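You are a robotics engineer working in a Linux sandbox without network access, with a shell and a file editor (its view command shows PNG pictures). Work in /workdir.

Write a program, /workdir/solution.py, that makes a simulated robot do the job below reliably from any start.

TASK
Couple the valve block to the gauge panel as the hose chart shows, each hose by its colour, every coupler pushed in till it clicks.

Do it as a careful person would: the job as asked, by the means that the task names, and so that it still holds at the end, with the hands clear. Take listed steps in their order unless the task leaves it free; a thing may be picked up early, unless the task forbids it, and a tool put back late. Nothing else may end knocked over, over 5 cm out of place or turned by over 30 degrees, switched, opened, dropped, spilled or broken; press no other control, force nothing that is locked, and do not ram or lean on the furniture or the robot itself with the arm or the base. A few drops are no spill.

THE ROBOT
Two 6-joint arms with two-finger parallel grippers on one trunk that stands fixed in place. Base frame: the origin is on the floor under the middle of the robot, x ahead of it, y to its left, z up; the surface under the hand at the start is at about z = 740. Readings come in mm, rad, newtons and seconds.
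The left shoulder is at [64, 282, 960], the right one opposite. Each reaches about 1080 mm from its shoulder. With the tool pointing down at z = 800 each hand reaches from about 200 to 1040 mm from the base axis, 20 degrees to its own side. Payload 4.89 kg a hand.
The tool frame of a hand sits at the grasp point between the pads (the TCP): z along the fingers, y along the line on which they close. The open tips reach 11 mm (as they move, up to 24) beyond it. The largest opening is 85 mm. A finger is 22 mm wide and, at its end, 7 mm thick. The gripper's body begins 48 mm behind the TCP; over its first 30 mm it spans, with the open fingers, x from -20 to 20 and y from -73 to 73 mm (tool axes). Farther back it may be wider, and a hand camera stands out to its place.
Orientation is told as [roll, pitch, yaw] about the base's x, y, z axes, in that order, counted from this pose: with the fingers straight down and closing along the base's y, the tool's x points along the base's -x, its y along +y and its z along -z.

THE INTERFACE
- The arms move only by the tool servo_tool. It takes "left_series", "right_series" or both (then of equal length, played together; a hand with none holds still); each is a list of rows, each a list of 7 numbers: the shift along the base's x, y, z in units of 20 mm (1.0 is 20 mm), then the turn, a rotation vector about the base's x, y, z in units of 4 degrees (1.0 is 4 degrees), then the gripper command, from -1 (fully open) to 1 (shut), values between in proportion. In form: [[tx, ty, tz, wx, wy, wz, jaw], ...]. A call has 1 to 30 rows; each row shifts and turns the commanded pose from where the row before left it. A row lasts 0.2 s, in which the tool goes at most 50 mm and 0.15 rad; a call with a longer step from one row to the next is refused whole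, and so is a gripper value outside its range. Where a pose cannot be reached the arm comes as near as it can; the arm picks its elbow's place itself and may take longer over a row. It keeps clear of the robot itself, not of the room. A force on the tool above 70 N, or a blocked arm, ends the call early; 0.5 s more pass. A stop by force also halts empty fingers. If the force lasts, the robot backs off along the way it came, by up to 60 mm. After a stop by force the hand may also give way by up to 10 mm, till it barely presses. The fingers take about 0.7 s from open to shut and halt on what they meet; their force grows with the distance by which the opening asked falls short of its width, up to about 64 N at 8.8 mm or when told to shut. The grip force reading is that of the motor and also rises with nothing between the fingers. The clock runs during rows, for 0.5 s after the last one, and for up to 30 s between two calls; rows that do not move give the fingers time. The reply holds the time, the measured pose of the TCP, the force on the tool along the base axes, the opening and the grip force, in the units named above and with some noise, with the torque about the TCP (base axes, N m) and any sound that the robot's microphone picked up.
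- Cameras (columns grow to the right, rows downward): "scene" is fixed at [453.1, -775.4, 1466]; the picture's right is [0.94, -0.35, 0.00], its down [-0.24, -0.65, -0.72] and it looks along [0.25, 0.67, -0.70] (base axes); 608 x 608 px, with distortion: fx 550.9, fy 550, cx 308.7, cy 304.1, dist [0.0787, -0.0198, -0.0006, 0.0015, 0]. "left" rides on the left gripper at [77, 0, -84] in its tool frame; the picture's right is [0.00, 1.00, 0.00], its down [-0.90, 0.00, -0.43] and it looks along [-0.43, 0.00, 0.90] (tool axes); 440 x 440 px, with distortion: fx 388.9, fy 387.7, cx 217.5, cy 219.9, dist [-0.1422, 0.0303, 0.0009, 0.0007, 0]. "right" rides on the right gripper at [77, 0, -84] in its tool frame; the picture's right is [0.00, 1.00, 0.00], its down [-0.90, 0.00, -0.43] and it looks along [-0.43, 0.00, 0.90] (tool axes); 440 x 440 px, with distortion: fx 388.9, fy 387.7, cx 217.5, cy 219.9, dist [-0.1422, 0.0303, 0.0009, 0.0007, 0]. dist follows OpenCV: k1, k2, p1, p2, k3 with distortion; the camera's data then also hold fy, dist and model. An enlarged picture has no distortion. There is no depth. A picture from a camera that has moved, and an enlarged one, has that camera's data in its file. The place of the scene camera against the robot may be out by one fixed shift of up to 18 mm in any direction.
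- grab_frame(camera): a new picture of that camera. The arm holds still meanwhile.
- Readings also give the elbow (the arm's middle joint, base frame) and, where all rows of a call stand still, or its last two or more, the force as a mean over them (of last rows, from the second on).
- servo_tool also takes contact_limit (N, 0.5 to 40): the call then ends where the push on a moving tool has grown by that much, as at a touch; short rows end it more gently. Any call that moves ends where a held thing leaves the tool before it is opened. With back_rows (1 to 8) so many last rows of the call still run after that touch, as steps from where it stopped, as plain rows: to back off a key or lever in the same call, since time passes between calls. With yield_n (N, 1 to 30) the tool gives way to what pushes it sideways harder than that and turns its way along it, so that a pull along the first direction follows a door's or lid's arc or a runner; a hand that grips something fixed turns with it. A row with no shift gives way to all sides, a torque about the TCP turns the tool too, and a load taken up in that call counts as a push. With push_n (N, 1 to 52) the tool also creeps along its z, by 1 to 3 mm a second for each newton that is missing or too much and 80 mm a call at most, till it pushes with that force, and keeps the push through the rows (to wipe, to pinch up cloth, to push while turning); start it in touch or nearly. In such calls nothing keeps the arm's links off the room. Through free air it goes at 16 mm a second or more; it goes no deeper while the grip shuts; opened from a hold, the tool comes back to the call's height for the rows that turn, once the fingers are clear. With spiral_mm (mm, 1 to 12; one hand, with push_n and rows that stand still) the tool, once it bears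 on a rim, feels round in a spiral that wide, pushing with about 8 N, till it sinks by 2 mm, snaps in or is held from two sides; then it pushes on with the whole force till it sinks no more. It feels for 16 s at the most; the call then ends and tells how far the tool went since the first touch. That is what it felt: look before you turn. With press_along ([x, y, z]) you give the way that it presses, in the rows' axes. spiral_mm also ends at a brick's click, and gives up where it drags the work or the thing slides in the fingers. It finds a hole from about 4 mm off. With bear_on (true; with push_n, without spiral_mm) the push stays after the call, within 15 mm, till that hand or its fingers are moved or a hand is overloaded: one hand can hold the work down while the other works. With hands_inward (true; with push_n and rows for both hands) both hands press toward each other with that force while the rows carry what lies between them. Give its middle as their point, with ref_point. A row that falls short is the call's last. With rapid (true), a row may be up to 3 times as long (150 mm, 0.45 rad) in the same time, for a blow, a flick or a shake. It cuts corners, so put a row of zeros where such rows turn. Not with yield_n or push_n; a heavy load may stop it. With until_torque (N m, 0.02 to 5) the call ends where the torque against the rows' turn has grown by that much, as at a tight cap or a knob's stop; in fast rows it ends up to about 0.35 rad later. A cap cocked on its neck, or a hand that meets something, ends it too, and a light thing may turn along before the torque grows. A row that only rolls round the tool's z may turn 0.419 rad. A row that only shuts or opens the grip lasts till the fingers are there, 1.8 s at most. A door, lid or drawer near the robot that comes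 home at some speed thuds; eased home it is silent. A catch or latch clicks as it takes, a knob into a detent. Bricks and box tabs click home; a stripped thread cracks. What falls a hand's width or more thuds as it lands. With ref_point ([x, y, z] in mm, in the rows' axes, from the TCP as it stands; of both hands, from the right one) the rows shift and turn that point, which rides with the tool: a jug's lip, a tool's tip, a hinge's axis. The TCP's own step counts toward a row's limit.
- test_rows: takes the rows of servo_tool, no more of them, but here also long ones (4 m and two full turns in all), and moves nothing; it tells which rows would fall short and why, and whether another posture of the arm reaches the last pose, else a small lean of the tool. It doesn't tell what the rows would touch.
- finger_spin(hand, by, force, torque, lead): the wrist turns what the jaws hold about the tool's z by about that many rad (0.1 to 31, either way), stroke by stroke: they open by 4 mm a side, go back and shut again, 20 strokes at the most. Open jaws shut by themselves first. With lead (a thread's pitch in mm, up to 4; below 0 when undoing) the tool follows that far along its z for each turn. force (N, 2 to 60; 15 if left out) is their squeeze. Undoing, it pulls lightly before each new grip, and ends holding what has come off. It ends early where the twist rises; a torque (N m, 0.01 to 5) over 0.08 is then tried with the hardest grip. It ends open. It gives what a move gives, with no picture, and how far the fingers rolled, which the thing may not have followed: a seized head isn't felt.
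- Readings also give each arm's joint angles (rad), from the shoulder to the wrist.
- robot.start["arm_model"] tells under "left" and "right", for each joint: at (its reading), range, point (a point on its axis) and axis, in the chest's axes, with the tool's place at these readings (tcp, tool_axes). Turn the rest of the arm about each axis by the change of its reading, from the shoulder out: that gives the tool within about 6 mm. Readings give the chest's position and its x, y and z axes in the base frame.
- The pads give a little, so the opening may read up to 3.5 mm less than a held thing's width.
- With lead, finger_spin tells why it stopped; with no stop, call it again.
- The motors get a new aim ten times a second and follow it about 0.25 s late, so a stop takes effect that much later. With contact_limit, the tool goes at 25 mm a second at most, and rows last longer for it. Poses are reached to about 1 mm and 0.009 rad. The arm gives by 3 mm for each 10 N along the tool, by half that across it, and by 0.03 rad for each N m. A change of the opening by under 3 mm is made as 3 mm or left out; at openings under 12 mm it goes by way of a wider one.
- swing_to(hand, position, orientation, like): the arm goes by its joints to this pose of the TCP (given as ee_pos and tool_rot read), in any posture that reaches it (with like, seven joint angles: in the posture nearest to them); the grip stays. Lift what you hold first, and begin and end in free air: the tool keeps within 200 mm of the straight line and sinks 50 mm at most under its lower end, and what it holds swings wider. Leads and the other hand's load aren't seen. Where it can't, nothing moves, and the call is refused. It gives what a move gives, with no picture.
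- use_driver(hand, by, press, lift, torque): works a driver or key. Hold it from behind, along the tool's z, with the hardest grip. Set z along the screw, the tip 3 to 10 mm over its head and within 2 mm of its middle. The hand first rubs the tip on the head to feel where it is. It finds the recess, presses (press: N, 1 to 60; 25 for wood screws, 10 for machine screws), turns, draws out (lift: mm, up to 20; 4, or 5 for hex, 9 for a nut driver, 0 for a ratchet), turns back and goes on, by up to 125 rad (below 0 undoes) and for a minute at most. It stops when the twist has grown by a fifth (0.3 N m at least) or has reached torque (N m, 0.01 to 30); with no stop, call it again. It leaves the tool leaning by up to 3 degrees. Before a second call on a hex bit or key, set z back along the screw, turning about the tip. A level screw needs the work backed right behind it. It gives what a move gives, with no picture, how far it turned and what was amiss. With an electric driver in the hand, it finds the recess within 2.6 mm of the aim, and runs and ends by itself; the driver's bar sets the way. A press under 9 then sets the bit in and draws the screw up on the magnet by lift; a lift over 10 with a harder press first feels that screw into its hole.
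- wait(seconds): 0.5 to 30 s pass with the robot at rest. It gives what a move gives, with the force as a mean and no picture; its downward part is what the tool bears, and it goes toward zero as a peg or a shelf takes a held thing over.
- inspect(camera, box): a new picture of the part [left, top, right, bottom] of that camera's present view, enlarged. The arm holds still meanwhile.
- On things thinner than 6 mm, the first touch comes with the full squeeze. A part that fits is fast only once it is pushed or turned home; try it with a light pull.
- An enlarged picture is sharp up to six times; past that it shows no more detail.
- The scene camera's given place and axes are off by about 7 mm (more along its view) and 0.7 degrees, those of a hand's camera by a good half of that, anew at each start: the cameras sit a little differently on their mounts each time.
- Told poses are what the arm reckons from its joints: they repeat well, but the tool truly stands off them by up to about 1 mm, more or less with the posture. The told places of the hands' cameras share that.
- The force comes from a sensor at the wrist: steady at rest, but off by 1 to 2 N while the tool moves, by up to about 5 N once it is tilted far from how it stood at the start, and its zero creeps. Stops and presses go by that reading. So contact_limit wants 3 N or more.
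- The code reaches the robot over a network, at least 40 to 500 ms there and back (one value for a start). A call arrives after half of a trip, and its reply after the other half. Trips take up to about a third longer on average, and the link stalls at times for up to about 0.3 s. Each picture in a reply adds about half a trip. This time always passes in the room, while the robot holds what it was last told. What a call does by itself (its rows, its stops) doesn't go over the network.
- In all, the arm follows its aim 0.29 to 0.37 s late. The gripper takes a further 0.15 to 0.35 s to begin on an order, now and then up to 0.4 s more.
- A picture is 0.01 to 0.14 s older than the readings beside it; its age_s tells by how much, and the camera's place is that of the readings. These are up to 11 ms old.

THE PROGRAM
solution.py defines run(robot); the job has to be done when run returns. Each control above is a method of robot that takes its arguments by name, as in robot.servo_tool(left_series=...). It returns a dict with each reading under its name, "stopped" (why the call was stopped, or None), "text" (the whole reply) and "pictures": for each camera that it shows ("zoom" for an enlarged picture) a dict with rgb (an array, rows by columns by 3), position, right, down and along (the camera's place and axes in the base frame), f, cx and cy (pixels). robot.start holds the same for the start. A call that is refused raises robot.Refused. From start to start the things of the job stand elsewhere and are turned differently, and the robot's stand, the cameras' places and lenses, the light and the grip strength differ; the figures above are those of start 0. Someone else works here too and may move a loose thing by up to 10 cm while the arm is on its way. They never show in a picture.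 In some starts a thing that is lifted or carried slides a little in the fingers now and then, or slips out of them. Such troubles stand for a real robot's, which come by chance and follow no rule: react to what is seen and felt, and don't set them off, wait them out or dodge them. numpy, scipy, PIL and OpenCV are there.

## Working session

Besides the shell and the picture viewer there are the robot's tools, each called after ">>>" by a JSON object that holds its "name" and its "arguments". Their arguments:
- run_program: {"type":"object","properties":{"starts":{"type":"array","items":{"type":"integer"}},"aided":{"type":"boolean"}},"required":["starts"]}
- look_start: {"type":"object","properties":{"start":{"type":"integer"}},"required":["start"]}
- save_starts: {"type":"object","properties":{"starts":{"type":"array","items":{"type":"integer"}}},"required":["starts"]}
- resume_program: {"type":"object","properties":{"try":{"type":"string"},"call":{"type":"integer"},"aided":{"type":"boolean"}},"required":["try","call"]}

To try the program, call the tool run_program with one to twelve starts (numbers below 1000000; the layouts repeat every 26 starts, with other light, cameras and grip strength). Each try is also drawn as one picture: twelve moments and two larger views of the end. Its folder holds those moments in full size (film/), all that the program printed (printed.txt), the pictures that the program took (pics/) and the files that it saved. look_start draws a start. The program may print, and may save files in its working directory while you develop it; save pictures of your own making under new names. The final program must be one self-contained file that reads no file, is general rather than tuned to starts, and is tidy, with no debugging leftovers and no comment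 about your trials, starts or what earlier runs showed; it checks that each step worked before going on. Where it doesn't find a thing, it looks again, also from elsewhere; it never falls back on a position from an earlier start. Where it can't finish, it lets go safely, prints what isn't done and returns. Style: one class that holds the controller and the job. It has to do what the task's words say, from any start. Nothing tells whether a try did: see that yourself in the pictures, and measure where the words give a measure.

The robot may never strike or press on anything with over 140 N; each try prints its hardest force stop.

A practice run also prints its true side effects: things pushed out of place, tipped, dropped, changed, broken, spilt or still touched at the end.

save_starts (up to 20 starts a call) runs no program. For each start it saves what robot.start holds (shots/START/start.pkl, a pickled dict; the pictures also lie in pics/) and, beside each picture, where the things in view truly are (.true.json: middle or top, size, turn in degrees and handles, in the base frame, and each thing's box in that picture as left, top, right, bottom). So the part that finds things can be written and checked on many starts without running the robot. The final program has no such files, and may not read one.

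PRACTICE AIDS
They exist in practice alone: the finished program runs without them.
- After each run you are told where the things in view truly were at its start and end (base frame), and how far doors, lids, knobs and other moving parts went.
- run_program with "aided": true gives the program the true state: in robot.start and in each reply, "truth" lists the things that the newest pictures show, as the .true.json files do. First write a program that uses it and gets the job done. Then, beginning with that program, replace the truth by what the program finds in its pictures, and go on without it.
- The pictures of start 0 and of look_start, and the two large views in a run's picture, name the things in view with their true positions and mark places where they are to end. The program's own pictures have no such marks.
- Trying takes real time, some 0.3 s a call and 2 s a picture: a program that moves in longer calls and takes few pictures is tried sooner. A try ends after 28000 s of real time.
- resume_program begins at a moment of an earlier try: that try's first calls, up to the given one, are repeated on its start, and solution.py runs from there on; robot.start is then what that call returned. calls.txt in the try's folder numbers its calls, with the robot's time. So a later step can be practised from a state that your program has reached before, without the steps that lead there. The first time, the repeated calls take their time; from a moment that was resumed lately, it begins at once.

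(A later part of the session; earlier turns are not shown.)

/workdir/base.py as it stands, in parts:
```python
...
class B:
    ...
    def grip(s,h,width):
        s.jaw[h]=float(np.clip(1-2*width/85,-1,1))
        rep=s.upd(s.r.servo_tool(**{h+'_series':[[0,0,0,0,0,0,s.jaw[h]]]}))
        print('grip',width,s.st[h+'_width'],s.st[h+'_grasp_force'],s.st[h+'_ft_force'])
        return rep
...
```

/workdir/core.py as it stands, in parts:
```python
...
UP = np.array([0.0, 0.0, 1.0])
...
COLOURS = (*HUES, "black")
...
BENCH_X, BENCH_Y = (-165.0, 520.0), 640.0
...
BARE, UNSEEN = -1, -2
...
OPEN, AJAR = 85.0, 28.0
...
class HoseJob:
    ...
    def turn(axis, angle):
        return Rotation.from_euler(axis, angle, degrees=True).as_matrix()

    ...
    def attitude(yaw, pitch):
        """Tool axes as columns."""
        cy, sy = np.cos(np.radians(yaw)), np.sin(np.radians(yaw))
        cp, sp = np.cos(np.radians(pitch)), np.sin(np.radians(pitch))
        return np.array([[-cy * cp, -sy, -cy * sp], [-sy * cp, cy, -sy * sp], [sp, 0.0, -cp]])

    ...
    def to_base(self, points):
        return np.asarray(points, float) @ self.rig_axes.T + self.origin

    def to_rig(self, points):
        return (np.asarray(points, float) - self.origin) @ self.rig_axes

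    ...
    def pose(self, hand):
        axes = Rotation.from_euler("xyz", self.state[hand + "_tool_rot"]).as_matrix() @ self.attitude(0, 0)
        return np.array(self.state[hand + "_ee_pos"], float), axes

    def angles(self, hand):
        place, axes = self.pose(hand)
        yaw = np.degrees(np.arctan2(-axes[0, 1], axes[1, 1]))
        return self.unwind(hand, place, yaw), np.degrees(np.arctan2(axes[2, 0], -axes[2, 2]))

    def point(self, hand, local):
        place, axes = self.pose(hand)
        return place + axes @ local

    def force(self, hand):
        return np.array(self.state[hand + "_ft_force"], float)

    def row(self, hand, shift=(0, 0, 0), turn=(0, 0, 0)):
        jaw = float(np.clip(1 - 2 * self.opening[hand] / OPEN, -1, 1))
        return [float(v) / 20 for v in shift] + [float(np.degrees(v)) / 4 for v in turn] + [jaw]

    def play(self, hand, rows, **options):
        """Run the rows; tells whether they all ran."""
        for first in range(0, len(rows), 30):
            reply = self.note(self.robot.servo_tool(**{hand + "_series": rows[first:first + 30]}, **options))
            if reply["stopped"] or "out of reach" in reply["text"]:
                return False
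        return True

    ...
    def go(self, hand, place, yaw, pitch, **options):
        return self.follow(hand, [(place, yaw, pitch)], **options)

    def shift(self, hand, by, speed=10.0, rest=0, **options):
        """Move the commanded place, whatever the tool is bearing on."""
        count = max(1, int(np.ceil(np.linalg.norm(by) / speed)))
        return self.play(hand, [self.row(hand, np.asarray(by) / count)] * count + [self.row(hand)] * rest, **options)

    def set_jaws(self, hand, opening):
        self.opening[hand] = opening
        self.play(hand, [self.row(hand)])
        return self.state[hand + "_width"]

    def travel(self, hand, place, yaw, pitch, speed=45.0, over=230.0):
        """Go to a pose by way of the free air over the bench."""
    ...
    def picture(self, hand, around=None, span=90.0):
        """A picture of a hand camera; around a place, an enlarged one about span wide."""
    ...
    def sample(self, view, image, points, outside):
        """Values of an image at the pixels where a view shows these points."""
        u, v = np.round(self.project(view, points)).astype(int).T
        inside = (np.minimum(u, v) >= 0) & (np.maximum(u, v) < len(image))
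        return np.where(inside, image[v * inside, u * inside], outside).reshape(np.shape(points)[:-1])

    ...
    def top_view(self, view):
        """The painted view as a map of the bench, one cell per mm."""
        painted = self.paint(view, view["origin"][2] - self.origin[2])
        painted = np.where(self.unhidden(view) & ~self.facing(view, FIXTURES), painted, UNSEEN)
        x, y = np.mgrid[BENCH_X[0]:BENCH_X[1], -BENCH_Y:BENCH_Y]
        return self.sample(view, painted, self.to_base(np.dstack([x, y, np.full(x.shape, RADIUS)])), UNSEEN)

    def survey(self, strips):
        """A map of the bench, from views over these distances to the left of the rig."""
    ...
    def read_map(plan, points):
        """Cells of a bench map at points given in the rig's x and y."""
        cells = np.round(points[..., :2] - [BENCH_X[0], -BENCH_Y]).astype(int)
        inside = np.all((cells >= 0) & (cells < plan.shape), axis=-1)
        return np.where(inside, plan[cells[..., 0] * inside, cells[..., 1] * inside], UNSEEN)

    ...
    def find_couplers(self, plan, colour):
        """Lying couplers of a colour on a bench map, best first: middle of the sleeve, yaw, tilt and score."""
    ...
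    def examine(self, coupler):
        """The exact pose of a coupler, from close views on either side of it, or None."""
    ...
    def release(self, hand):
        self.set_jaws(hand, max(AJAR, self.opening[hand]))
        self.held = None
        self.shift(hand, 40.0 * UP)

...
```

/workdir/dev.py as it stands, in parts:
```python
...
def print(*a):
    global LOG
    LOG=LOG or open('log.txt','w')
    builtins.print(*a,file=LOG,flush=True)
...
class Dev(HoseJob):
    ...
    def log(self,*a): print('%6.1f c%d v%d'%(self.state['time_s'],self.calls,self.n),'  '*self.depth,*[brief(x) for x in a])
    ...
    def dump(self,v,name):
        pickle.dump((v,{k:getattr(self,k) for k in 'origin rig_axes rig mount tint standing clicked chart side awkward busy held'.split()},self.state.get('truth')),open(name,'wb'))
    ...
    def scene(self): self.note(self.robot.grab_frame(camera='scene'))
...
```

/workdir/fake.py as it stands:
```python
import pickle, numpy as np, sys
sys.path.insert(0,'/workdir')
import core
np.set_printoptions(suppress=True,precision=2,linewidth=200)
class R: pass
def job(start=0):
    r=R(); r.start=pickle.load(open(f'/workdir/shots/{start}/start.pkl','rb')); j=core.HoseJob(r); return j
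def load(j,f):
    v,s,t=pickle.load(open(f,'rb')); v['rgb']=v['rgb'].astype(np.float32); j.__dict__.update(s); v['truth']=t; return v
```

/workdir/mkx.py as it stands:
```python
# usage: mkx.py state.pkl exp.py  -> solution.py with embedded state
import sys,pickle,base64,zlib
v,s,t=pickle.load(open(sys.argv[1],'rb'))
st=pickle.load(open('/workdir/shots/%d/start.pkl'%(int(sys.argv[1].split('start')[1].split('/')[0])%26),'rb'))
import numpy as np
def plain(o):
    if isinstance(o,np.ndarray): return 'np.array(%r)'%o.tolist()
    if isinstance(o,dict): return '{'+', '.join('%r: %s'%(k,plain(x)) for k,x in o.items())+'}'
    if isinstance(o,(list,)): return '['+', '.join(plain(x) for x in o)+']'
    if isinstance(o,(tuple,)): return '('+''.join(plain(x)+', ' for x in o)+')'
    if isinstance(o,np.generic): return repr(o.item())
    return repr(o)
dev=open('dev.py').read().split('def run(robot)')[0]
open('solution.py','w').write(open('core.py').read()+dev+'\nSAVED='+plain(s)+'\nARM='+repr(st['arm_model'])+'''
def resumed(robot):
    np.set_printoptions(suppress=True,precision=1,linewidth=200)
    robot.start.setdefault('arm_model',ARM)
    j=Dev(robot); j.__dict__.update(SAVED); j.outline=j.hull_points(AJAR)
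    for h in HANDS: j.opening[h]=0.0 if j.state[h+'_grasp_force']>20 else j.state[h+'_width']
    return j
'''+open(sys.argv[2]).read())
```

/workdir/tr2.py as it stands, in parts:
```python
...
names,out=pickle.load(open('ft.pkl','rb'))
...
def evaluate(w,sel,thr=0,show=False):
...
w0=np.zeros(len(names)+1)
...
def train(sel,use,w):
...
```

View /workdir/start0/pics/000_scene.png

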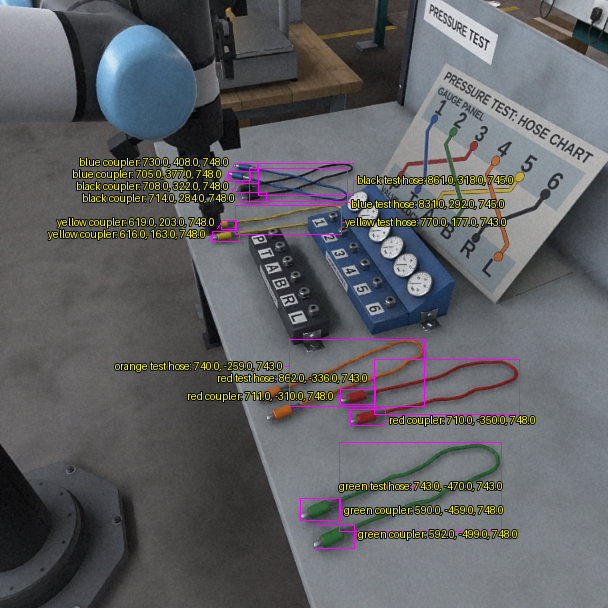

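```bash
cd /workdir && cat > exp.py <<'EOF'
GRIP=np.array([-6.5,0,18.6])
def gp(j,mid,yaw,lean):
    return mid-4.5*j.attitude(yaw,0)[:,0]-j.attitude(yaw,lean)@GRIP
def tr(j,hand,colour,tag):
    j.picture(hand)
    p,a=j.pose(hand)
    t=[x for x in j.state.get('truth') or [] if x['name']==colour+' coupler']
    if not t: print(tag,'no truth'); return
    x=min(t,key=lambda x:np.linalg.norm(np.array(x['centre'])-p))
    g=j.point(hand,GRIP); yaw,pitch=j.angles(hand); own=j.attitude(yaw,0)
    print(tag,'mid-grip(own)',(np.array(x['centre'])-g)@own,'z',x['centre'][2],'tilt',x['tilt'],'yaw',x['yaw'],'hand',round(yaw,1),round(pitch,1),'F',j.force(hand),'M',j.state[hand+'_moment'],'w',j.state[hand+'_width'],j.state[hand+'_grasp_force'])
def run(robot):
    j=resumed(robot)
    try:
      for colour,hand,y,lean0,asked,press,spot,syaw in (('green','right',-470,0,15.0,3.0,(-100,-380),-60),('red','right',-330,20,15.6,2.0,(-110,-250),-80),('yellow','left',200,20,14.0,4.0,(-110,100),70),('blue','left',400,0,16.5,1.0,(-100,330),60)):
        plan=j.survey([y]); c=j.examine(j.find_couplers(plan,colour)[0])
        place=gp(j,c['middle'],c['yaw'],lean0)
        j.opening[hand]=AJAR
        j.travel(hand,place+20*UP,c['yaw'],lean0)
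        j.go(hand,place+10*UP,c['yaw'],lean0,rest=1)
        j.go(hand,place-6*UP,c['yaw'],lean0,speed=3.0,contact_limit=5.0)
        print('touch short',j.pose(hand)[0][2]-place[2])
        j.shift(hand,(8-7.03*np.cos(np.radians(lean0-39.8))+0.2)*UP)
        j.set_jaws(hand,0.0); tr(j,hand,colour,'gripped')
        j.shift(hand,40*UP)
        mid=j.to_base([*spot,8.0]); place=gp(j,mid,syaw,lean0)
        j.go(hand,place+40*UP,syaw,lean0,speed=30.0)
        j.go(hand,place+8*UP,syaw,lean0,rest=1); tr(j,hand,colour,'above')
        j.go(hand,place-5*UP,syaw,lean0,speed=2.0,contact_limit=4.0); tr(j,hand,colour,'touch')
        j.set_jaws(hand,asked); tr(j,hand,colour,'loose')
        j.shift(hand,-(press-1)*0.5*UP,rest=1); tr(j,hand,colour,'pressed')
        n=int(np.ceil((60-lean0)/6)); axis=j.pose(hand)[1][:,1]
        ref=(j.pose(hand)[1]@GRIP).tolist()
        for part in range(2):
            ref=(j.pose(hand)[1]@GRIP).tolist()
            j.play(hand,[j.row(hand,turn=axis*np.radians((60-lean0)/n/2))]*n+[j.row(hand)],ref_point=ref); tr(j,hand,colour,'turned')
        j.set_jaws(hand,0.0); tr(j,hand,colour,'regrip')
        j.shift(hand,30*UP,rest=1); tr(j,hand,colour,'lifted')
        j.shift(hand,-28*UP); j.release(hand); j.scene()
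    except Exception: print(traceback.format_exc())
EOF
python mkx.py runs/016_start0/s0039.pkl exp.py; sed -n 36,42p runs/016_start0/calls.txt | cut -c1-150
```

```text
36 69.4 s servo_tool
37 69.8 s grab_frame
38 73.1 s servo_tool
39 73.5 s grab_frame
40 76.2 s servo_tool
41 78.4 s servo_tool
42 78.8 s grab_frame
```

>>> {"name": "resume_program", "arguments": {"try": "016_start0", "call": 39, "aided": true}}

```text
start 0: the program ran to its end; ended at 294 s after 145 calls; force stops 1, the hardest at 70 N; side effects: none; picture: runs/018_start0/film.png
truly, at the start (base frame, mm): red test hose middle [862.0, -336.0, 743.0]; red coupler middle [711.0, -310.0, 748.0], turned -92.0 degrees; red coupler middle [710.0, -350.0, 748.0], turned -92.0 degrees; blue test hose middle [831.0, 292.0, 745.0]; blue coupler middle [730.0, 408.0, 748.0], turned -126.0 degrees; blue coupler middle [705.0, 377.0, 748.0], turned -132.0 degrees; yellow test hose middle [770.0, 177.0, 743.0]; yellow coupler middle [619.0, 203.0, 748.0], turned -92.0 degrees; yellow coupler middle [616.0, 163.0, 748.0], turned -92.0 degrees; green test hose middle [743.0, -470.0, 743.0]; green coupler middle [590.0, -459.0, 748.0], turned -86.0 degrees; green coupler middle [592.0, -499.0, 748.0], turned -86.0 degrees; black test hose middle [861.0, 318.0, 745.0]; black coupler middle [708.0, 322.0, 748.0], turned -86.0 degrees; black coupler middle [714.0, 284.0, 748.0], turned -90.0 degrees; orange test hose middle [740.0, -259.0, 743.0]
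truly, at the end (base frame, mm): red test hose middle [723.0, -406.0, 747.0]; red coupler middle [703.0, -298.0, 748.0], turned -115.0 degrees; red coupler middle [586.0, -281.0, 759.0], turned -138.0 degrees; blue test hose middle [742.0, 363.0, 745.0]; blue coupler middle [627.0, 476.0, 748.0], turned -124.0 degrees; blue coupler middle [588.0, 298.0, 748.0], turned -58.0 degrees; yellow test hose middle [725.0, 179.0, 743.0]; yellow coupler middle [578.0, 210.0, 748.0], turned -79.0 degrees; yellow coupler middle [587.0, 78.0, 748.0], turned -52.0 degrees; green test hose middle [712.0, -527.0, 744.0]; green coupler middle [587.0, -454.0, 748.0], turned -104.0 degrees; green coupler middle [601.0, -422.0, 749.0], turned -143.0 degrees; black test hose middle [764.0, 399.0, 745.0]; black coupler middle [643.0, 313.0, 748.0], turned -42.0 degrees; black coupler middle [665.0, 278.0, 748.0], turned -46.0 degrees; orange test hose middle [740.0, -258.0, 743.0]
```

```bash
cd /workdir && cut -c1-230 runs/018_start0/log.txt | grep -v '^ *[0-9.]* c[0-9]* v[0-9]* *\(<\|err\)'
```

```text
touch short -3.824320977899447
gripped mid-grip(own) [4.1 0.4 0.2] z 748.0 tilt 90 yaw -86.0 hand 3.8 0.1 F [ 0.2  0.7 -1. ] M [-0.09, 0.04, -0.02] w 16.0 63.7
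above mid-grip(own) [ 4.  -0.2  0.5] z 757.0 tilt 90 yaw -150.0 hand -60.0 -0.2 F [ 0.4  0.3 -1.3] M [-0.01, 0.06, -0.01] w 16.0 63.5
touch mid-grip(own) [ 3.6 -0.6  0.2] z 748.0 tilt 90 yaw -150.0 hand -59.9 -0.2 F [-0.5 -0.6  0.1] M [0.05, -0.14, 0.01] w 16.0 63.4
loose mid-grip(own) [ 4.5 -0.1 -0.6] z 749.0 tilt 85 yaw -150.0 hand -59.9 0.1 F [-0.4 -0.4 -0.5] M [0.05, -0.08, -0.01] w 16.0 3.1
pressed mid-grip(own) [ 3.7 -0.5 -1.1] z 749.0 tilt 86 yaw -150.0 hand -59.9 0.1 F [-0.4 -0.6  0.9] M [0.01, -0.06, -0.01] w 16.0 3.3
turned mid-grip(own) [ 2.5 -0.2 -8.8] z 756.0 tilt 93 yaw -150.0 hand -60.1 30.0 F [0.1 1.9 0.7] M [-0.26, 0.03, 0.04] w 16.0 3.2
turned mid-grip(own) [ -3.1   0.  -14.7] z 762.0 tilt 100 yaw -150.0 hand -60.2 60.2 F [-1.6  2.9  1.7] M [-0.37, -0.16, -0.03] w 16.0 2.7
regrip mid-grip(own) [ -3.    0.1 -14.7] z 762.0 tilt 100 yaw -150.0 hand -60.2 60.2 F [-1.7  2.9  1.7] M [-0.36, -0.16, -0.05] w 16.0 57.9
lifted mid-grip(own) [ -3.1  -0.1 -14.7] z 792.0 tilt 100 yaw -150.0 hand -60.2 60.2 F [-0.5  2.7  1.2] M [-0.32, -0.08, 0.05] w 16.0 57.7
touch short -2.325734656134159
gripped mid-grip(own) [ 3.3  0.4 -0.8] z 748.0 tilt 90 yaw -92.0 hand -2.1 19.9 F [0.  1.1 0.5] M [-0.1, 0.0, 0.04] w 16.0 63.9
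above mid-grip(own) [ 3.1 -0.4 -0.5] z 760.0 tilt 89 yaw -170.0 hand -79.9 20.3 F [-2.9  0.4 10.2] M [0.11, 0.03, 0.03] w 16.0 63.4
touch mid-grip(own) [ 2.9  0.2 -0.5] z 760.0 tilt 89 yaw -170.0 hand -79.9 20.0 F [-0.2  0.7  0.6] M [-0.04, -0.09, -0.05] w 16.0 63.5
loose mid-grip(own) [ 3.8  0.2 -0.3] z 760.0 tilt 89 yaw -169.0 hand -79.8 19.8 F [-1.4  0.7 -0.3] M [-0.08, -0.19, -0.06] w 16.0 0.6
pressed mid-grip(own) [ 3.8 -0.  -1.4] z 760.0 tilt 89 yaw -169.0 hand -79.8 19.9 F [ 0.1  0.9 -0.1] M [-0.1, -0.01, -0.03] w 16.0 0.5
turned mid-grip(own) [ 2.9 -0.3 -1.2] z 760.0 tilt 90 yaw -169.0 hand -79.8 40.1 F [-0.9  2.5  0.2] M [-0.25, -0.08, -0.07] w 16.0 0.5
turned mid-grip(own) [ 2.7  0.1 -1.8] z 761.0 tilt 90 yaw -169.0 hand -79.7 59.8 F [-0.9  3.4  0.7] M [-0.37, -0.05, -0.11] w 16.0 0.8
regrip mid-grip(own) [ 2.7  0.  -1.8] z 761.0 tilt 90 yaw -170.0 hand -79.7 59.8 F [-0.6  3.1  0.9] M [-0.36, -0.03, -0.08] w 16.0 55.5
lifted mid-grip(own) [ 2.6  0.3 -1.7] z 790.0 tilt 90 yaw -170.0 hand -79.8 59.9 F [-0.8  3.3  0.6] M [-0.36, -0.03, -0.1] w 16.0 55.5
touch short -2.6257346561342274
gripped mid-grip(own) [ 2.3 -0.7 -0.1] z 748.0 tilt 90 yaw -92.0 hand -2.2 20.0 F [ 0.5 -0.1 -0.1] M [0.01, 0.08, -0.01] w 16.0 64.4
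above mid-grip(own) [ 3.  -0.1 -0.5] z 757.0 tilt 90 yaw -20.0 hand 70.1 19.9 F [ 0.8 -0.3 -2.7] M [-0.08, 0.11, -0.04] w 16.0 64.2
touch mid-grip(own) [ 3.8  0.  -0.2] z 748.0 tilt 90 yaw -20.0 hand 70.1 19.9 F [ 1.4  0.1 -2.3] M [-0.13, 0.18, -0.05] w 16.0 63.5
loose mid-grip(own) [-0.7 -0.4 -0. ] z 748.0 tilt 90 yaw -20.0 hand 70.0 19.9 F [ 1.2 -0.2 -2.6] M [-0.11, 0.2, -0.07] w 16.0 16.5
pressed mid-grip(own) [-0.6 -0.1 -0. ] z 748.0 tilt 90 yaw -20.0 hand 70.1 20.0 F [0.2 0.3 2.3] M [-0.13, 0.21, -0.07] w 16.0 16.0
turned mid-grip(own) [-1.  -0.7 -2.4] z 750.0 tilt 99 yaw -20.0 hand 69.8 39.9 F [ 0.5 -2.2 -0.6] M [-0.22, 0.22, -0.12] w 16.0 16.2
turned mid-grip(own) [-2.2 -0.2 -2.8] z 756.0 tilt 111 yaw -21.0 hand 69.2 57.6 F [-14.2 -11.1  18.4] M [0.21, -1.3, -0.52] w 16.0 16.2
regrip mid-grip(own) [-2.3  0.1 -2.7] z 756.0 tilt 112 yaw -21.0 hand 69.2 57.9 F [-11.5 -13.3  18.8] M [0.15, -1.29, -0.53] w 16.0 63.9
lifted mid-grip(own) [-1.9 -0.4 -2.9] z 779.0 tilt 114 yaw -20.0 hand 69.9 59.7 F [ 1.7 -2.8 -7.5] M [-0.6, 0.39, -0.29] w 16.0 63.4
 232.4 c106 v42  !! ['stops so far: 1, the hardest at 70 N', 'stopped in row 3 (left hand): the force on the tool passed its limit at 70 N (the readings are from after the stop); the commanded pose is now the measured one']
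touch short -3.4243209778994697
gripped mid-grip(own) [ 1.5 -0.8  0.4] z 748.0 tilt 90 yaw -131.0 hand -41.7 0.0 F [ 0.3  0.2 -0.1] M [-0.05, 0.04, -0.02] w 16.0 63.9
above mid-grip(own) [ 2.7 -0.6  0.3] z 756.0 tilt 91 yaw -29.0 hand 60.5 0.2 F [ 0.3  0.1 -0.4] M [-0.05, 0.06, -0.01] w 16.0 63.7
touch mid-grip(own) [ 2.2 -0.6  0.5] z 748.0 tilt 90 yaw -30.0 hand 60.0 0.1 F [0.8 0.3 1.3] M [-0.09, 0.13, 0.0] w 16.0 63.3
loose mid-grip(own) [ 6.  -0.2  0.3] z 748.0 tilt 90 yaw -32.0 hand 59.9 0.1 F [1.  0.2 0.3] M [-0.04, 0.12, -0.01] w 16.8 0.2
pressed mid-grip(own) [ 6.  -0.2  0.3] z 748.0 tilt 90 yaw -32.0 hand 59.9 0.1 F [0.9 0.2 0. ] M [-0.03, 0.11, 0.0] w 16.8 0.3
turned mid-grip(own) [ 7.7 -0.6  0.3] z 748.0 tilt 90 yaw -33.0 hand 59.8 29.9 F [ 0.5 -1.  -3.6] M [-0.07, 0.16, -0.06] w 16.4 0.7
turned mid-grip(own) [ 7.1 -0.4 -0.2] z 749.0 tilt 90 yaw -35.0 hand 59.8 59.9 F [ 0.8 -3.  -6.9] M [-0.47, 0.45, -0.27] w 16.8 0.4
regrip mid-grip(own) [ 7.  -0.3  0.7] z 748.0 tilt 90 yaw -31.0 hand 59.8 59.9 F [ 0.9 -2.8 -6.9] M [-0.52, 0.45, -0.24] w 16.0 46.9
lifted mid-grip(own) [ 7.1 -0.1  0.2] z 778.0 tilt 90 yaw -31.0 hand 59.8 59.9 F [ 1.3 -2.7 -7.5] M [-0.53, 0.5, -0.29] w 16.0 47.3
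```

View /workdir/runs/018_start0/film.png

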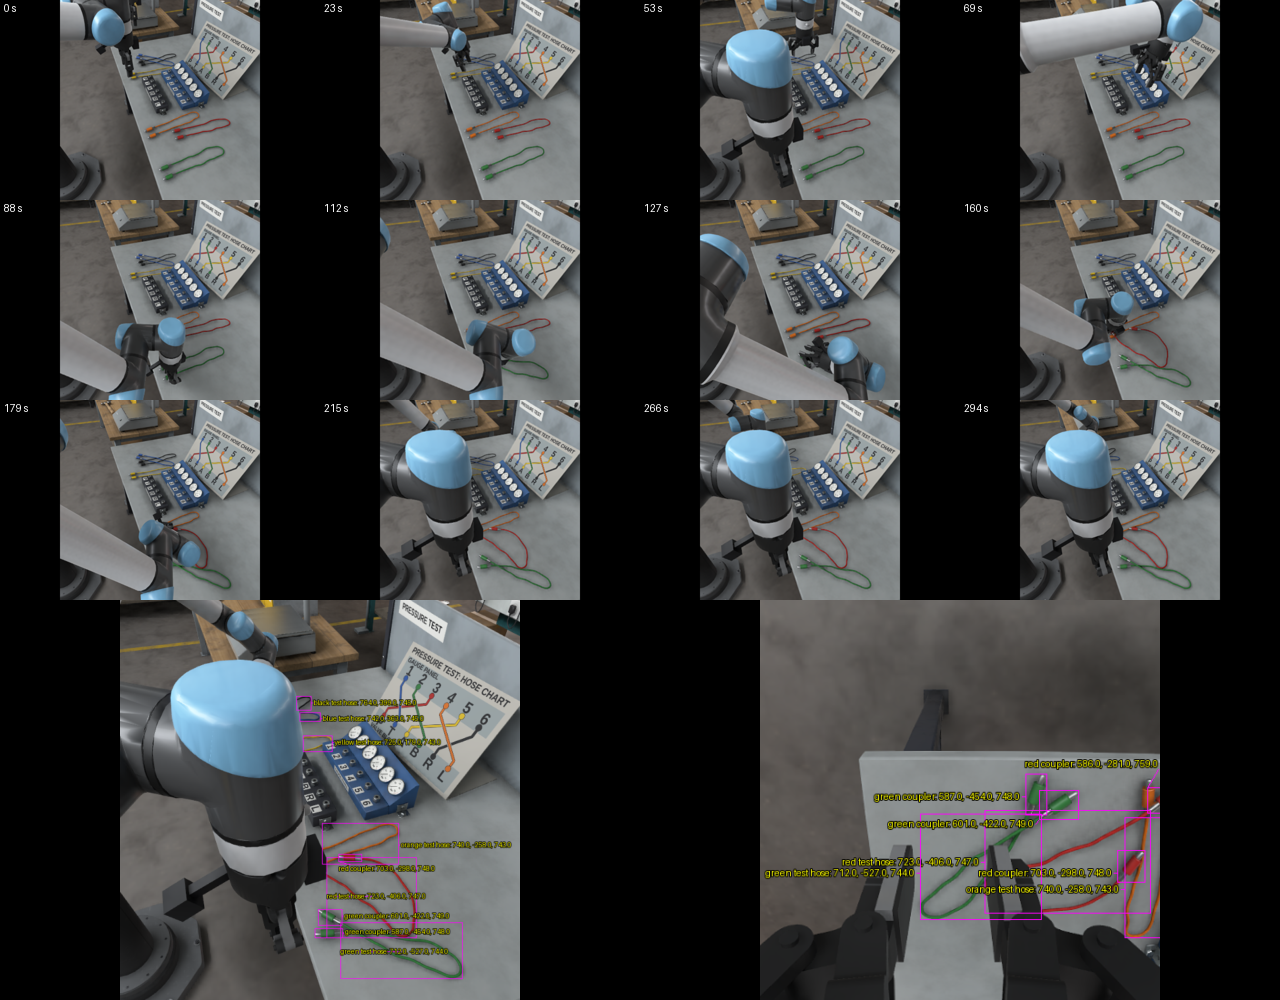

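```bash
cd /workdir
cat ds.py tr.py tr2.py; ls -la ds.pkl ft.pkl
```

```text
from fake import *
from core import *
import glob,pickle
def shade(j,view):
    scale=view["K"][0,0]/(view["origin"][2]-j.origin[2])
    rgb=cv2.GaussianBlur(view["rgb"],(0,0),0.6)/j.tint[view["hand"]].astype(np.float32)
    small=cv2.resize(rgb.min(2),None,fx=.25,fy=.25,interpolation=cv2.INTER_AREA)
    ground=cv2.resize(cv2.morphologyEx(small,cv2.MORPH_CLOSE,j.disc(11*scale)),rgb.shape[:2])
    return rgb.max(2)/np.maximum(ground,1)
D=[];seen=set()
for d in sorted(glob.glob('runs/01[67]_start*'))+sorted(glob.glob('runs/011_start*')):
    st=int(d.split('start')[1]); j=job(st)
    for f in sorted(glob.glob(d+'/v*.pkl')):
        v,s,t=pickle.load(open(f,'rb'))
        if len(s['rig'])<2 or not t or v['K'][0,0]>500 or v['opening']<80 or v['axes'][2][2]>-0.9 or not 240<v['origin'][2]-740<450: continue
        cs=[x for x in t if 'coupler' in x['name']]
        key=(d,tuple(np.round(v['origin']/60)),tuple(tuple(np.round(np.array(x['centre'])/15)) for x in cs if x['centre'][2]<765))
        if key in seen or not key[2]: continue
        seen.add(key); v=load(j,f)
        plan=j.top_view(v); x,y=np.mgrid[BENCH_X[0]:BENCH_X[1],-BENCH_Y:BENCH_Y]
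        sh=j.sample(v,shade(j,v),j.to_base(np.dstack([x,y,np.full(x.shape,RADIUS)])),1.0)
        tr=[(x['name'].split()[0],j.to_rig(j.on_level(v,((np.array(x['centre'])-v['origin'])@v['axes'].T)[None],748.5)[0]),x['centre'][2],x['yaw']+90,x['tilt']) for x in cs]
        ok=np.argwhere(plan!=UNSEEN)
        if len(ok)==0: continue
        D.append((f,__import__('zlib').compress(pickle.dumps((plan,(np.clip(sh,0,1.27)*200).astype(np.uint8))),1),tr,len(t)))
pickle.dump(D,open('ds.pkl','wb')); print(len(D))
from fake import *
from core import *
import zlib,sys
j=job(0); D=pickle.load(open('ds.pkl','rb'))
yaws=np.arange(0,360,7.5); turns=np.array([j.turn("z",y)[:2,:2] for y in yaws])
def feats(plan,sh,number,spots):
    def grid(b,a): return spots[:,None,None]+np.array(list(itertools.product(b,a)),float)@turns.transpose(0,2,1)
    def own(b,a): return (j.read_map(plan,grid(b,a))==number).mean(2)
    def lit(b,a): return np.maximum(j.read_map(sh,grid(b,a)),0)/200.
    body=own(range(-12,13,4),(-6,-3,0,3,6)); s1=own(range(-12,13,4),(-11,)); s2=own(range(-12,13,4),(11,))
    F=dict(body=body,smin=np.minimum(s1,s2),smax=np.maximum(s1,s2),nose=own((-18,-21,-24,-27),(-3,0,3)),nosef=own((-18,-22,-26),(-7,7)),
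      fer=own((18,21,24),(-3,0,3)),ferf=own((19,22,25),(-7,7)),hose=np.max([own((33,36,39,42),(a,)) for a in (-3,0,3)],0),hosef=own((33,36,39,42),(-7,7)),
      ahead=np.max([own((-31,-34,-37,-40),(a,)) for a in (-3,0,3)],0),front=own((-12,),(-6,-3,0,3,6)),
      nlit=lit((-17,-20,-23),(-2,0,2)).mean(2),nmax=lit((-17,-20,-23),(-2,0,2)).max(2),flit=lit((18,21,24),(-3,0,3)).mean(2),blit=lit(range(-10,11,5),(-5,0,5)).mean(2),
      bstd=lit(range(-10,11,5),(-5,0,5)).std(2))
    return F
out=[]
for k,(f,z,tr,nt) in enumerate(D):
    plan,sh=pickle.loads(zlib.decompress(z)); sh=sh.astype(np.int16)
    for number,c in enumerate(COLOURS):
        T=[t for t in tr if t[0]==c]
        if c=='orange' and len(T)<2: continue
        if c!='black' and (k+number)%3: continue
        dense=cv2.blur((plan==number).astype(np.float32),(13,13))
        spots=np.argwhere(dense[::2,::2]>0.55)*2.0+[BENCH_X[0],-BENCH_Y]
        spots=spots[(spots[:,0]<260)&(spots[:,0]>-158)]
        if len(spots)>1500: spots=spots[np.random.choice(len(spots),1500,replace=False)]
        vis=[t for t in T if t[2]<760 and (j.read_map(plan,t[1][:2]+np.array(list(itertools.product((-25,0,25),repeat=2))))!=UNSEEN).all()]
        if len(spots)==0:
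            if vis: out.append((f,c,spots,None,T,vis))
            continue
        F=feats(plan,sh,number,spots); X=np.stack(list(F.values()),-1).astype(np.float16); keep=np.argwhere(F['body']>0.6)
        out.append((f,c,np.c_[spots[keep[:,0]],yaws[keep[:,1]]].astype(np.float32),X[tuple(keep.T)],T,vis))
pickle.dump((list(F),out),open('ft.pkl','wb')); print(len(out),sum(len(o[2]) for o in out))
import pickle,numpy as np,sys
from scipy.optimize import minimize
np.set_printoptions(suppress=True,precision=2,linewidth=200)
names,out=pickle.load(open('ft.pkl','rb'))
def wrap(a,p=360): return (a+p/2)%p-p/2
def evaluate(w,sel,thr=0,show=False):
    hit=miss=fp=0; bad=[]
    for f,c,P,X,T,vis in sel:
        found=[]
        if X is not None and len(X):
            s=X.astype(np.float32)@w[:-1]+w[-1]
            while s.max()>thr:
                i=s.argmax(); found.append((P[i],s[i])); a=np.radians(P[i,2]); d=P[:,:2]-P[i,:2]
                s[(np.abs(d@[np.cos(a),np.sin(a)])<26)&(np.abs(d@[-np.sin(a),np.cos(a)])<13)]=-99
        for t in vis:
            if any(np.linalg.norm(p[:2]-t[1][:2])<7 and (abs(wrap(p[2]-t[3],180))<20 or abs(t[4]-90)>3) for p,_ in found): hit+=1
            else: miss+=1; bad.append(('miss',f,c,t[1][:2].round(),t[2],t[4]))
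        for p,s in found:
            if not any(np.linalg.norm(p[:2]-t[1][:2])<10 for t in T): fp+=1; bad.append(('fp',f,c,p,s))
    return (hit,miss,fp),bad
w0=np.zeros(len(names)+1)
for k,v in dict(body=1,hose=.3,smin=-.25,smax=-.25,nose=-.13,nosef=-.27,ferf=-.3,ahead=-.1).items(): w0[names.index(k)]=v
w0[-1]=-.85
def train(sel,use,w):
    idx=[names.index(u) for u in use]
    for it in range(3):
        pos=[];neg=[]
        for f,c,P,X,T,vis in sel:
            if X is None or not len(X): continue
            X=X.astype(np.float32); s=X@w[:-1]; far=np.ones(len(P),bool)
            for t in T:
                d=np.linalg.norm(P[:,:2]-t[1][:2],axis=1); a=np.abs(wrap(P[:,2]-t[3],180))
                near=(d<4.5)&((a<12)|(abs(t[4]-90)>3))
                if any(t is v for v in vis) and near.any():
                    i=np.flatnonzero(near)[s[near].argmax()]; pos.append(X[i]); far&=(d>8)|(np.abs(wrap(P[:,2]-P[i,2]))>30)
                else: far&=d>22
            if far.any(): neg+=list(X[far][np.argsort(-s[far])[:12:2]])+list(X[far][np.random.randint(far.sum(),size=3)])
        A=np.c_[np.array(pos+neg)[:,idx],np.ones(len(pos)+len(neg))]; y=np.r_[np.ones(len(pos)),-np.ones(len(neg))]; cw=np.where(y>0,3,1)
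        def loss(u):
            m=y*(A@u); return (cw*np.logaddexp(0,-m)).sum()+.3*(u[:-1]**2).sum(), -(cw*y/(1+np.exp(m)))@A+.6*np.r_[u[:-1],0]
        u=minimize(loss,np.zeros(A.shape[1]),jac=True).x; w=np.zeros(len(names)+1); w[idx]=u[:-1]; w[-1]=u[-1]
    return w
if __name__=='__main__':
  for tag,sel in (('black',[o for o in out if o[1]=='black']),('col',[o for o in out if o[1]!='black']),('all',out)):
    print(tag,evaluate(w0,sel)[0])
    for use in (names,'body smin nose nosef fer ferf hose ahead nmax'.split()):
        w=train(sel,use,w0); print('  ',{n:round(float(x),1) for n,x in zip(names+['b'],w) if x},[evaluate(w,sel,t)[0] for t in (0,-2)])
-rw-r--r-- 1 agent agent 122524862 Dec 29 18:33 ds.pkl
-rw-r--r-- 1 agent agent  99472390 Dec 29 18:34 ft.pkl
```

```bash
cd /workdir && cat > t5.py <<'EOF'
from tr2 import *
import cv2,collections
from fake import job,load
from core import *
w=np.zeros(len(names)+1)
for k,v in dict(body=6.3,smin=1.6,nose=-.4,nosef=-.6,fer=-5.1,ferf=-.7,hose=3.6,ahead=-3.1,nmax=7.5).items(): w[names.index(k)]=v
w[-1]=-16
r,bad=evaluate(w,[o for o in out if o[1]=='black'],-1); del out
print(r,collections.Counter((b[0],b[1].split('/')[1]) for b in bad))
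pickle.dump(bad,open('bad.pkl','wb'))
EOF
python t5.py; cat > t6.py <<'EOF'
from fake import *
from core import *
bad=pickle.load(open('bad.pkl','rb')); kind=sys.argv[1]; step=int(sys.argv[2])
pal=np.array([[255,0,0],[255,128,0],[255,255,0],[0,200,0],[0,0,255],[0,0,0],[90,90,90],[200,200,200]],np.uint8)
ims=[];j=job(0)
for b in [b for b in bad if b[0]==kind][::step][:24]:
    v=load(j,b[1]); x,y=np.mgrid[60:-60:-.75,60:-60:-.75]; P=j.to_base(np.dstack([x+b[3][0],y+b[3][1],0*x+8]))
    rgb=np.dstack([j.sample(v,v['rgb'][...,k],P,0) for k in range(3)]); rgb=(255*(rgb/255)**.7).astype(np.uint8)
    pl=j.read_map(j.top_view(v),j.to_rig(P.reshape(-1,3)).reshape(P.shape))
    im=np.hstack([rgb,pal[pl]])[...,::-1].copy(); cv2.putText(im,b[1][5:-4].replace('start',''),(2,10),0,.4,(0,255,255),1); ims.append(im)
while len(ims)%4: ims.append(ims[0]*0)
cv2.imwrite('v/a.png',np.vstack([np.hstack(ims[i:i+4]) for i in range(0,len(ims),4)]))
EOF
python t6.py miss 4
```

```text
(447, 86, 25) Counter({('miss', '016_start0'): 32, ('miss', '016_start5'): 19, ('miss', '016_start3'): 14, ('fp', '016_start9'): 11, ('miss', '016_start9'): 9, ('miss', '011_start0'): 4, ('fp', '011_start12'): 4, ('fp', '016_start0'): 3, ('fp', '016_start12'): 3, ('miss', '017_start7'): 3, ('miss', '016_start12'): 2, ('fp', '016_start3'): 2, ('fp', '016_start5'): 1, ('miss', '017_start0'): 1, ('miss', '017_start11'): 1, ('miss', '017_start5'): 1, ('fp', '011_start0'): 1})
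```

View /workdir/v/a.png

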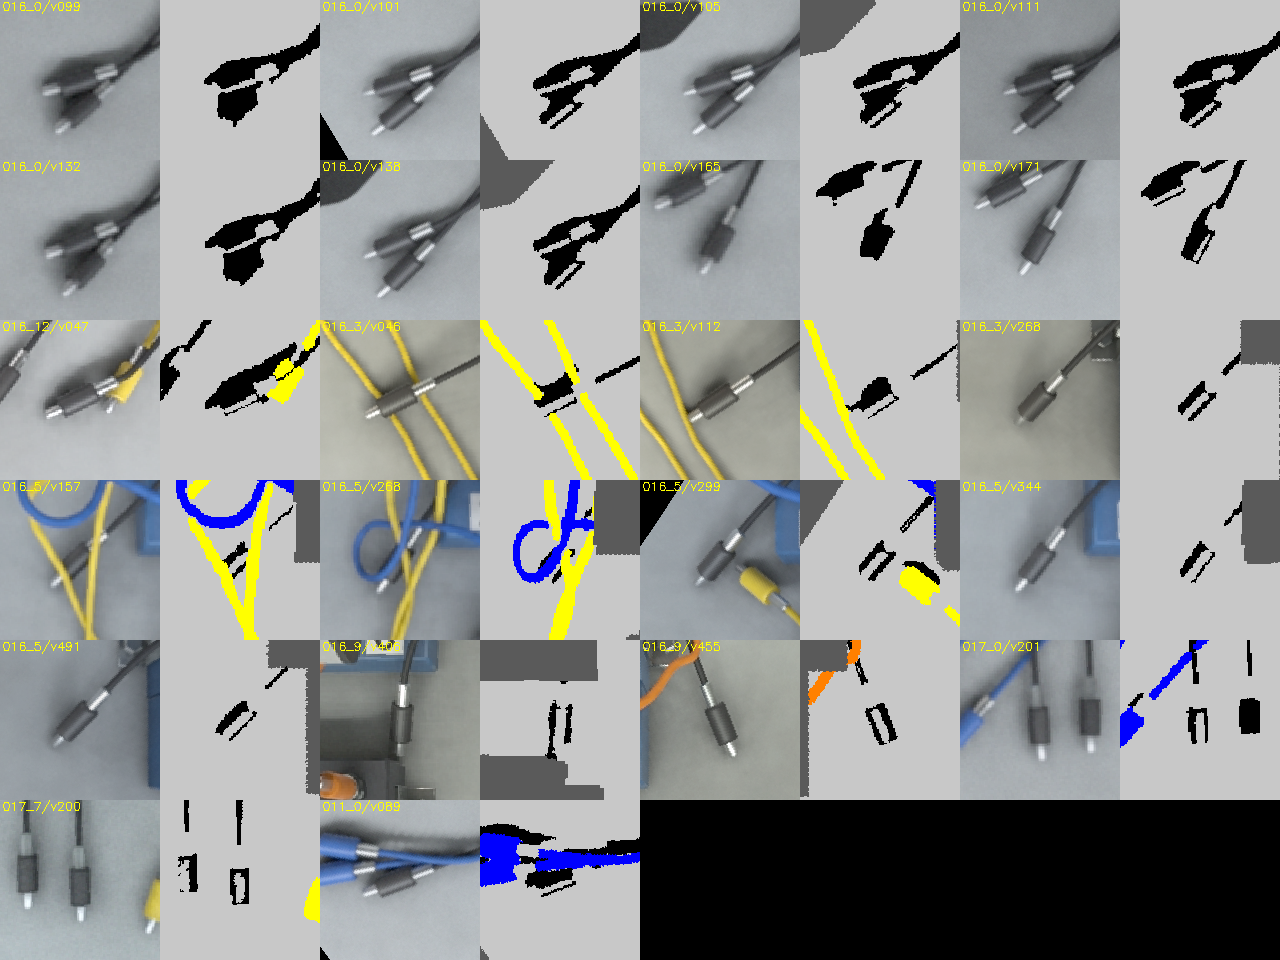

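```bash
cd /workdir && cat > tr.py <<'EOF'
from fake import *
from core import *
import zlib,sys
j=job(0); D=pickle.load(open('ds.pkl','rb')); thr=float(sys.argv[1]); only=sys.argv[2]
yaws=np.arange(0,360,7.5); turns=np.array([j.turn("z",y)[:2,:2] for y in yaws])
def feats(plan,sh,number,P):
    c,s=np.cos(np.radians(P[:,2:])),np.sin(np.radians(P[:,2:]))
    def grid(b,a):
        g=np.array(list(itertools.product(b,a)),float); return np.stack([P[:,:1]+c*g[:,0]-s*g[:,1],P[:,1:2]+s*g[:,0]+c*g[:,1]],-1)
    def own(b,a): return (j.read_map(plan,grid(b,a))==number).mean(1)
    def lit(b,a): return np.log(np.maximum(j.read_map(sh,grid(b,a)),30)/200.)
    B=range(-12,13,4); s1=own(B,(-11,)); s2=own(B,(11,)); C=(-2,0,2)
    e1=(lit(B,(-11,))-lit(B,(-6,))).mean(1); e2=(lit(B,(11,))-lit(B,(6,))).mean(1)
    F=dict(body=own(B,(-6,-3,0,3,6)),smin=np.minimum(s1,s2),smax=np.maximum(s1,s2),nose=own((-18,-21,-24),C),nosef=own((-18,-22,-26),(-7,7)),
      fer=own((18,21,24),C),ferf=own((19,22,25),(-7,7)),hose=np.max([own((33,36,39,42),(a,)) for a in (-3,0,3)],0),hosef=own((33,36,39,42),(-7,7)),
      ahead=np.max([own((-31,-34,-37,-40),(a,)) for a in (-3,0,3)],0),
      nlit=lit((-18,-21,-24),C).mean(1),nmax=lit((-18,-21,-24),C).max(1),flit=lit((18,21,24),C).mean(1),fmax=lit((18,21,24),C).max(1),blit=lit(B,(-6,-3,0,3,6)).mean(1),
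      bmax=lit(B,(-6,-3,0,3,6)).max(1),endlit=lit((-11,11),(-3,0,3)).mean(1),emin=np.minimum(e1,e2),emax=np.maximum(e1,e2),nside=lit((-18,-21,-24),(-7,7)).mean(1),fside=lit((18,21,24),(-8,8)).mean(1),
      hlit=np.min([lit((33,36,39,42),(a,)).mean(1) for a in (-3,0,3)],0),hside=lit((33,36,39,42),(-8,8)).mean(1),alit=np.min([lit((-31,-34,-37,-40),(a,)).mean(1) for a in (-3,0,3)],0))
    return F
out=[]
for k,(f,z,tr,nt) in enumerate(D):
    plan,sh=pickle.loads(zlib.decompress(z)); sh=sh.astype(np.int16)
    plan=np.where((plan==BARE)&(sh<thr*200),5,plan)
    for number,c in enumerate(COLOURS):
        T=[t for t in tr if t[0]==c]
        if (c=='black')!=(only=='black'): continue
        if c=='orange' and len(T)<2: continue
        if c!='black' and (k+number)%3: continue
        dense=cv2.blur((plan==number).astype(np.float32),(13,13))
        spots=np.argwhere(dense[::2,::2]>0.6)*2.0+[BENCH_X[0],-BENCH_Y]
        spots=spots[(spots[:,0]<260)&(spots[:,0]>-158)]
        if len(spots)>1500: spots=spots[np.random.choice(len(spots),1500,replace=False)]
        vis=[t for t in T if t[2]<760 and (j.read_map(plan,t[1][:2]+np.array(list(itertools.product((-25,0,25),repeat=2))))!=UNSEEN).all()]
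        if len(spots)==0:
            if vis: out.append((f,c,spots,None,T,vis))
            continue
        g=np.array(list(itertools.product(range(-12,13,4),(-6,-3,0,3,6))),float)@turns.transpose(0,2,1)
        body=(j.read_map(plan,spots[:,None,None]+g)==number).mean(2)
        g=np.array(list(itertools.product((-21,21),(0,))),float)@turns.transpose(0,2,1)
        ends=(j.read_map(plan,spots[:,None,None]+g)==number).mean(2)
        keep=np.argwhere((body>0.65)&(ends<1)); P=np.c_[spots[keep[:,0]],yaws[keep[:,1]]].astype(np.float32)
        F=feats(plan,sh,number,P)
        out.append((f,c,P,np.stack(list(F.values()),-1).astype(np.float16),T,vis))
pickle.dump((list(F),out),open('ft.pkl','wb')); print(len(out),sum(len(o[2]) for o in out))
EOF
time python tr.py 0.66 black; cat > t5.py <<'EOF'
from tr2 import *
w0[:]=0
for k,v in dict(body=6,hose=3,fer=-4,ahead=-3,nmax=4,smin=-1).items(): w0[names.index(k)]=v
for use in [names]+[a.split() for a in sys.argv[1:]]:
    w=train(out,use,w0); print('  ',{n:round(float(x),1) for n,x in zip(names+['b'],w) if x},[evaluate(w,out,t)[0] for t in (0,-2)],flush=True)
pickle.dump(evaluate(w,out,-1)[1],open('bad.pkl','wb'))
EOF
time python t5.py "body smin nose fer hose ahead nmax fmax blit" "body nmax flit blit emin emax hlit alit endlit"
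```

```text
877 3267336
   {'body': 3.3, 'smin': 1.1, 'smax': 1.5, 'nose': 0.1, 'nosef': -0.0, 'fer': -0.4, 'ferf': -2.0, 'hose': 2.3, 'hosef': -0.4, 'ahead': -3.2, 'nlit': -0.9, 'nmax': 5.7, 'flit': 6.0, 'fmax': -1.2, 'blit': -0.8, 'bmax': -4.6, 'endlit': 0.6, 'emin': 1.8, 'emax': 4.1, 'nside': -1.2, 'fside': -0.9, 'hlit': -1.4, 'hside': 4.6, 'alit': 0.1, 'b': -11.7} [(483, 50, 19), (493, 40, 155)]
   {'body': 9.7, 'smin': -3.3, 'nose': 0.0, 'fer': -1.3, 'hose': 1.7, 'ahead': -2.8, 'nmax': 7.5, 'fmax': -0.0, 'blit': -6.1, 'b': -16.3} [(468, 65, 50), (479, 54, 283)]
   {'body': 5.9, 'nmax': 8.0, 'flit': 4.2, 'blit': -0.1, 'endlit': -2.9, 'emin': 2.1, 'emax': 2.9, 'hlit': -2.0, 'alit': 2.5, 'b': -13.6} [(471, 62, 16), (486, 47, 124)]
real	1m1.619s
user	1m0.575s
sys	0m1.190s

real	0m7.480s
user	0m11.639s
sys	0m0.188s
```

```bash
cd /workdir && python t5.py "body ahead nmax flit bmax emin emax hlit hside" "body hose ahead nmax flit bmax emin emax"; python t6.py miss 2
```

```text
   {'body': 3.4, 'smin': 1.0, 'smax': 1.5, 'nose': 0.2, 'nosef': -0.2, 'fer': -0.2, 'ferf': -2.0, 'hose': 2.4, 'hosef': -0.5, 'ahead': -3.0, 'nlit': -1.0, 'nmax': 5.4, 'flit': 5.9, 'fmax': -1.2, 'blit': -0.4, 'bmax': -4.5, 'endlit': 0.5, 'emin': 1.9, 'emax': 3.9, 'nside': -1.2, 'fside': -1.1, 'hlit': -1.4, 'hside': 4.5, 'alit': 0.1, 'b': -11.6} [(481, 52, 18), (493, 40, 144)]
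   {'body': 5.2, 'ahead': -4.1, 'nmax': 6.0, 'flit': 4.5, 'bmax': -3.9, 'emin': 0.6, 'emax': 3.4, 'hlit': -2.8, 'hside': 4.2, 'b': -11.0} [(478, 55, 8), (488, 45, 122)]
   {'body': 4.1, 'hose': 1.9, 'ahead': -4.9, 'nmax': 6.4, 'flit': 4.1, 'bmax': -4.2, 'emin': 2.0, 'emax': 3.0, 'b': -10.2} [(476, 57, 13), (486, 47, 106)]
```

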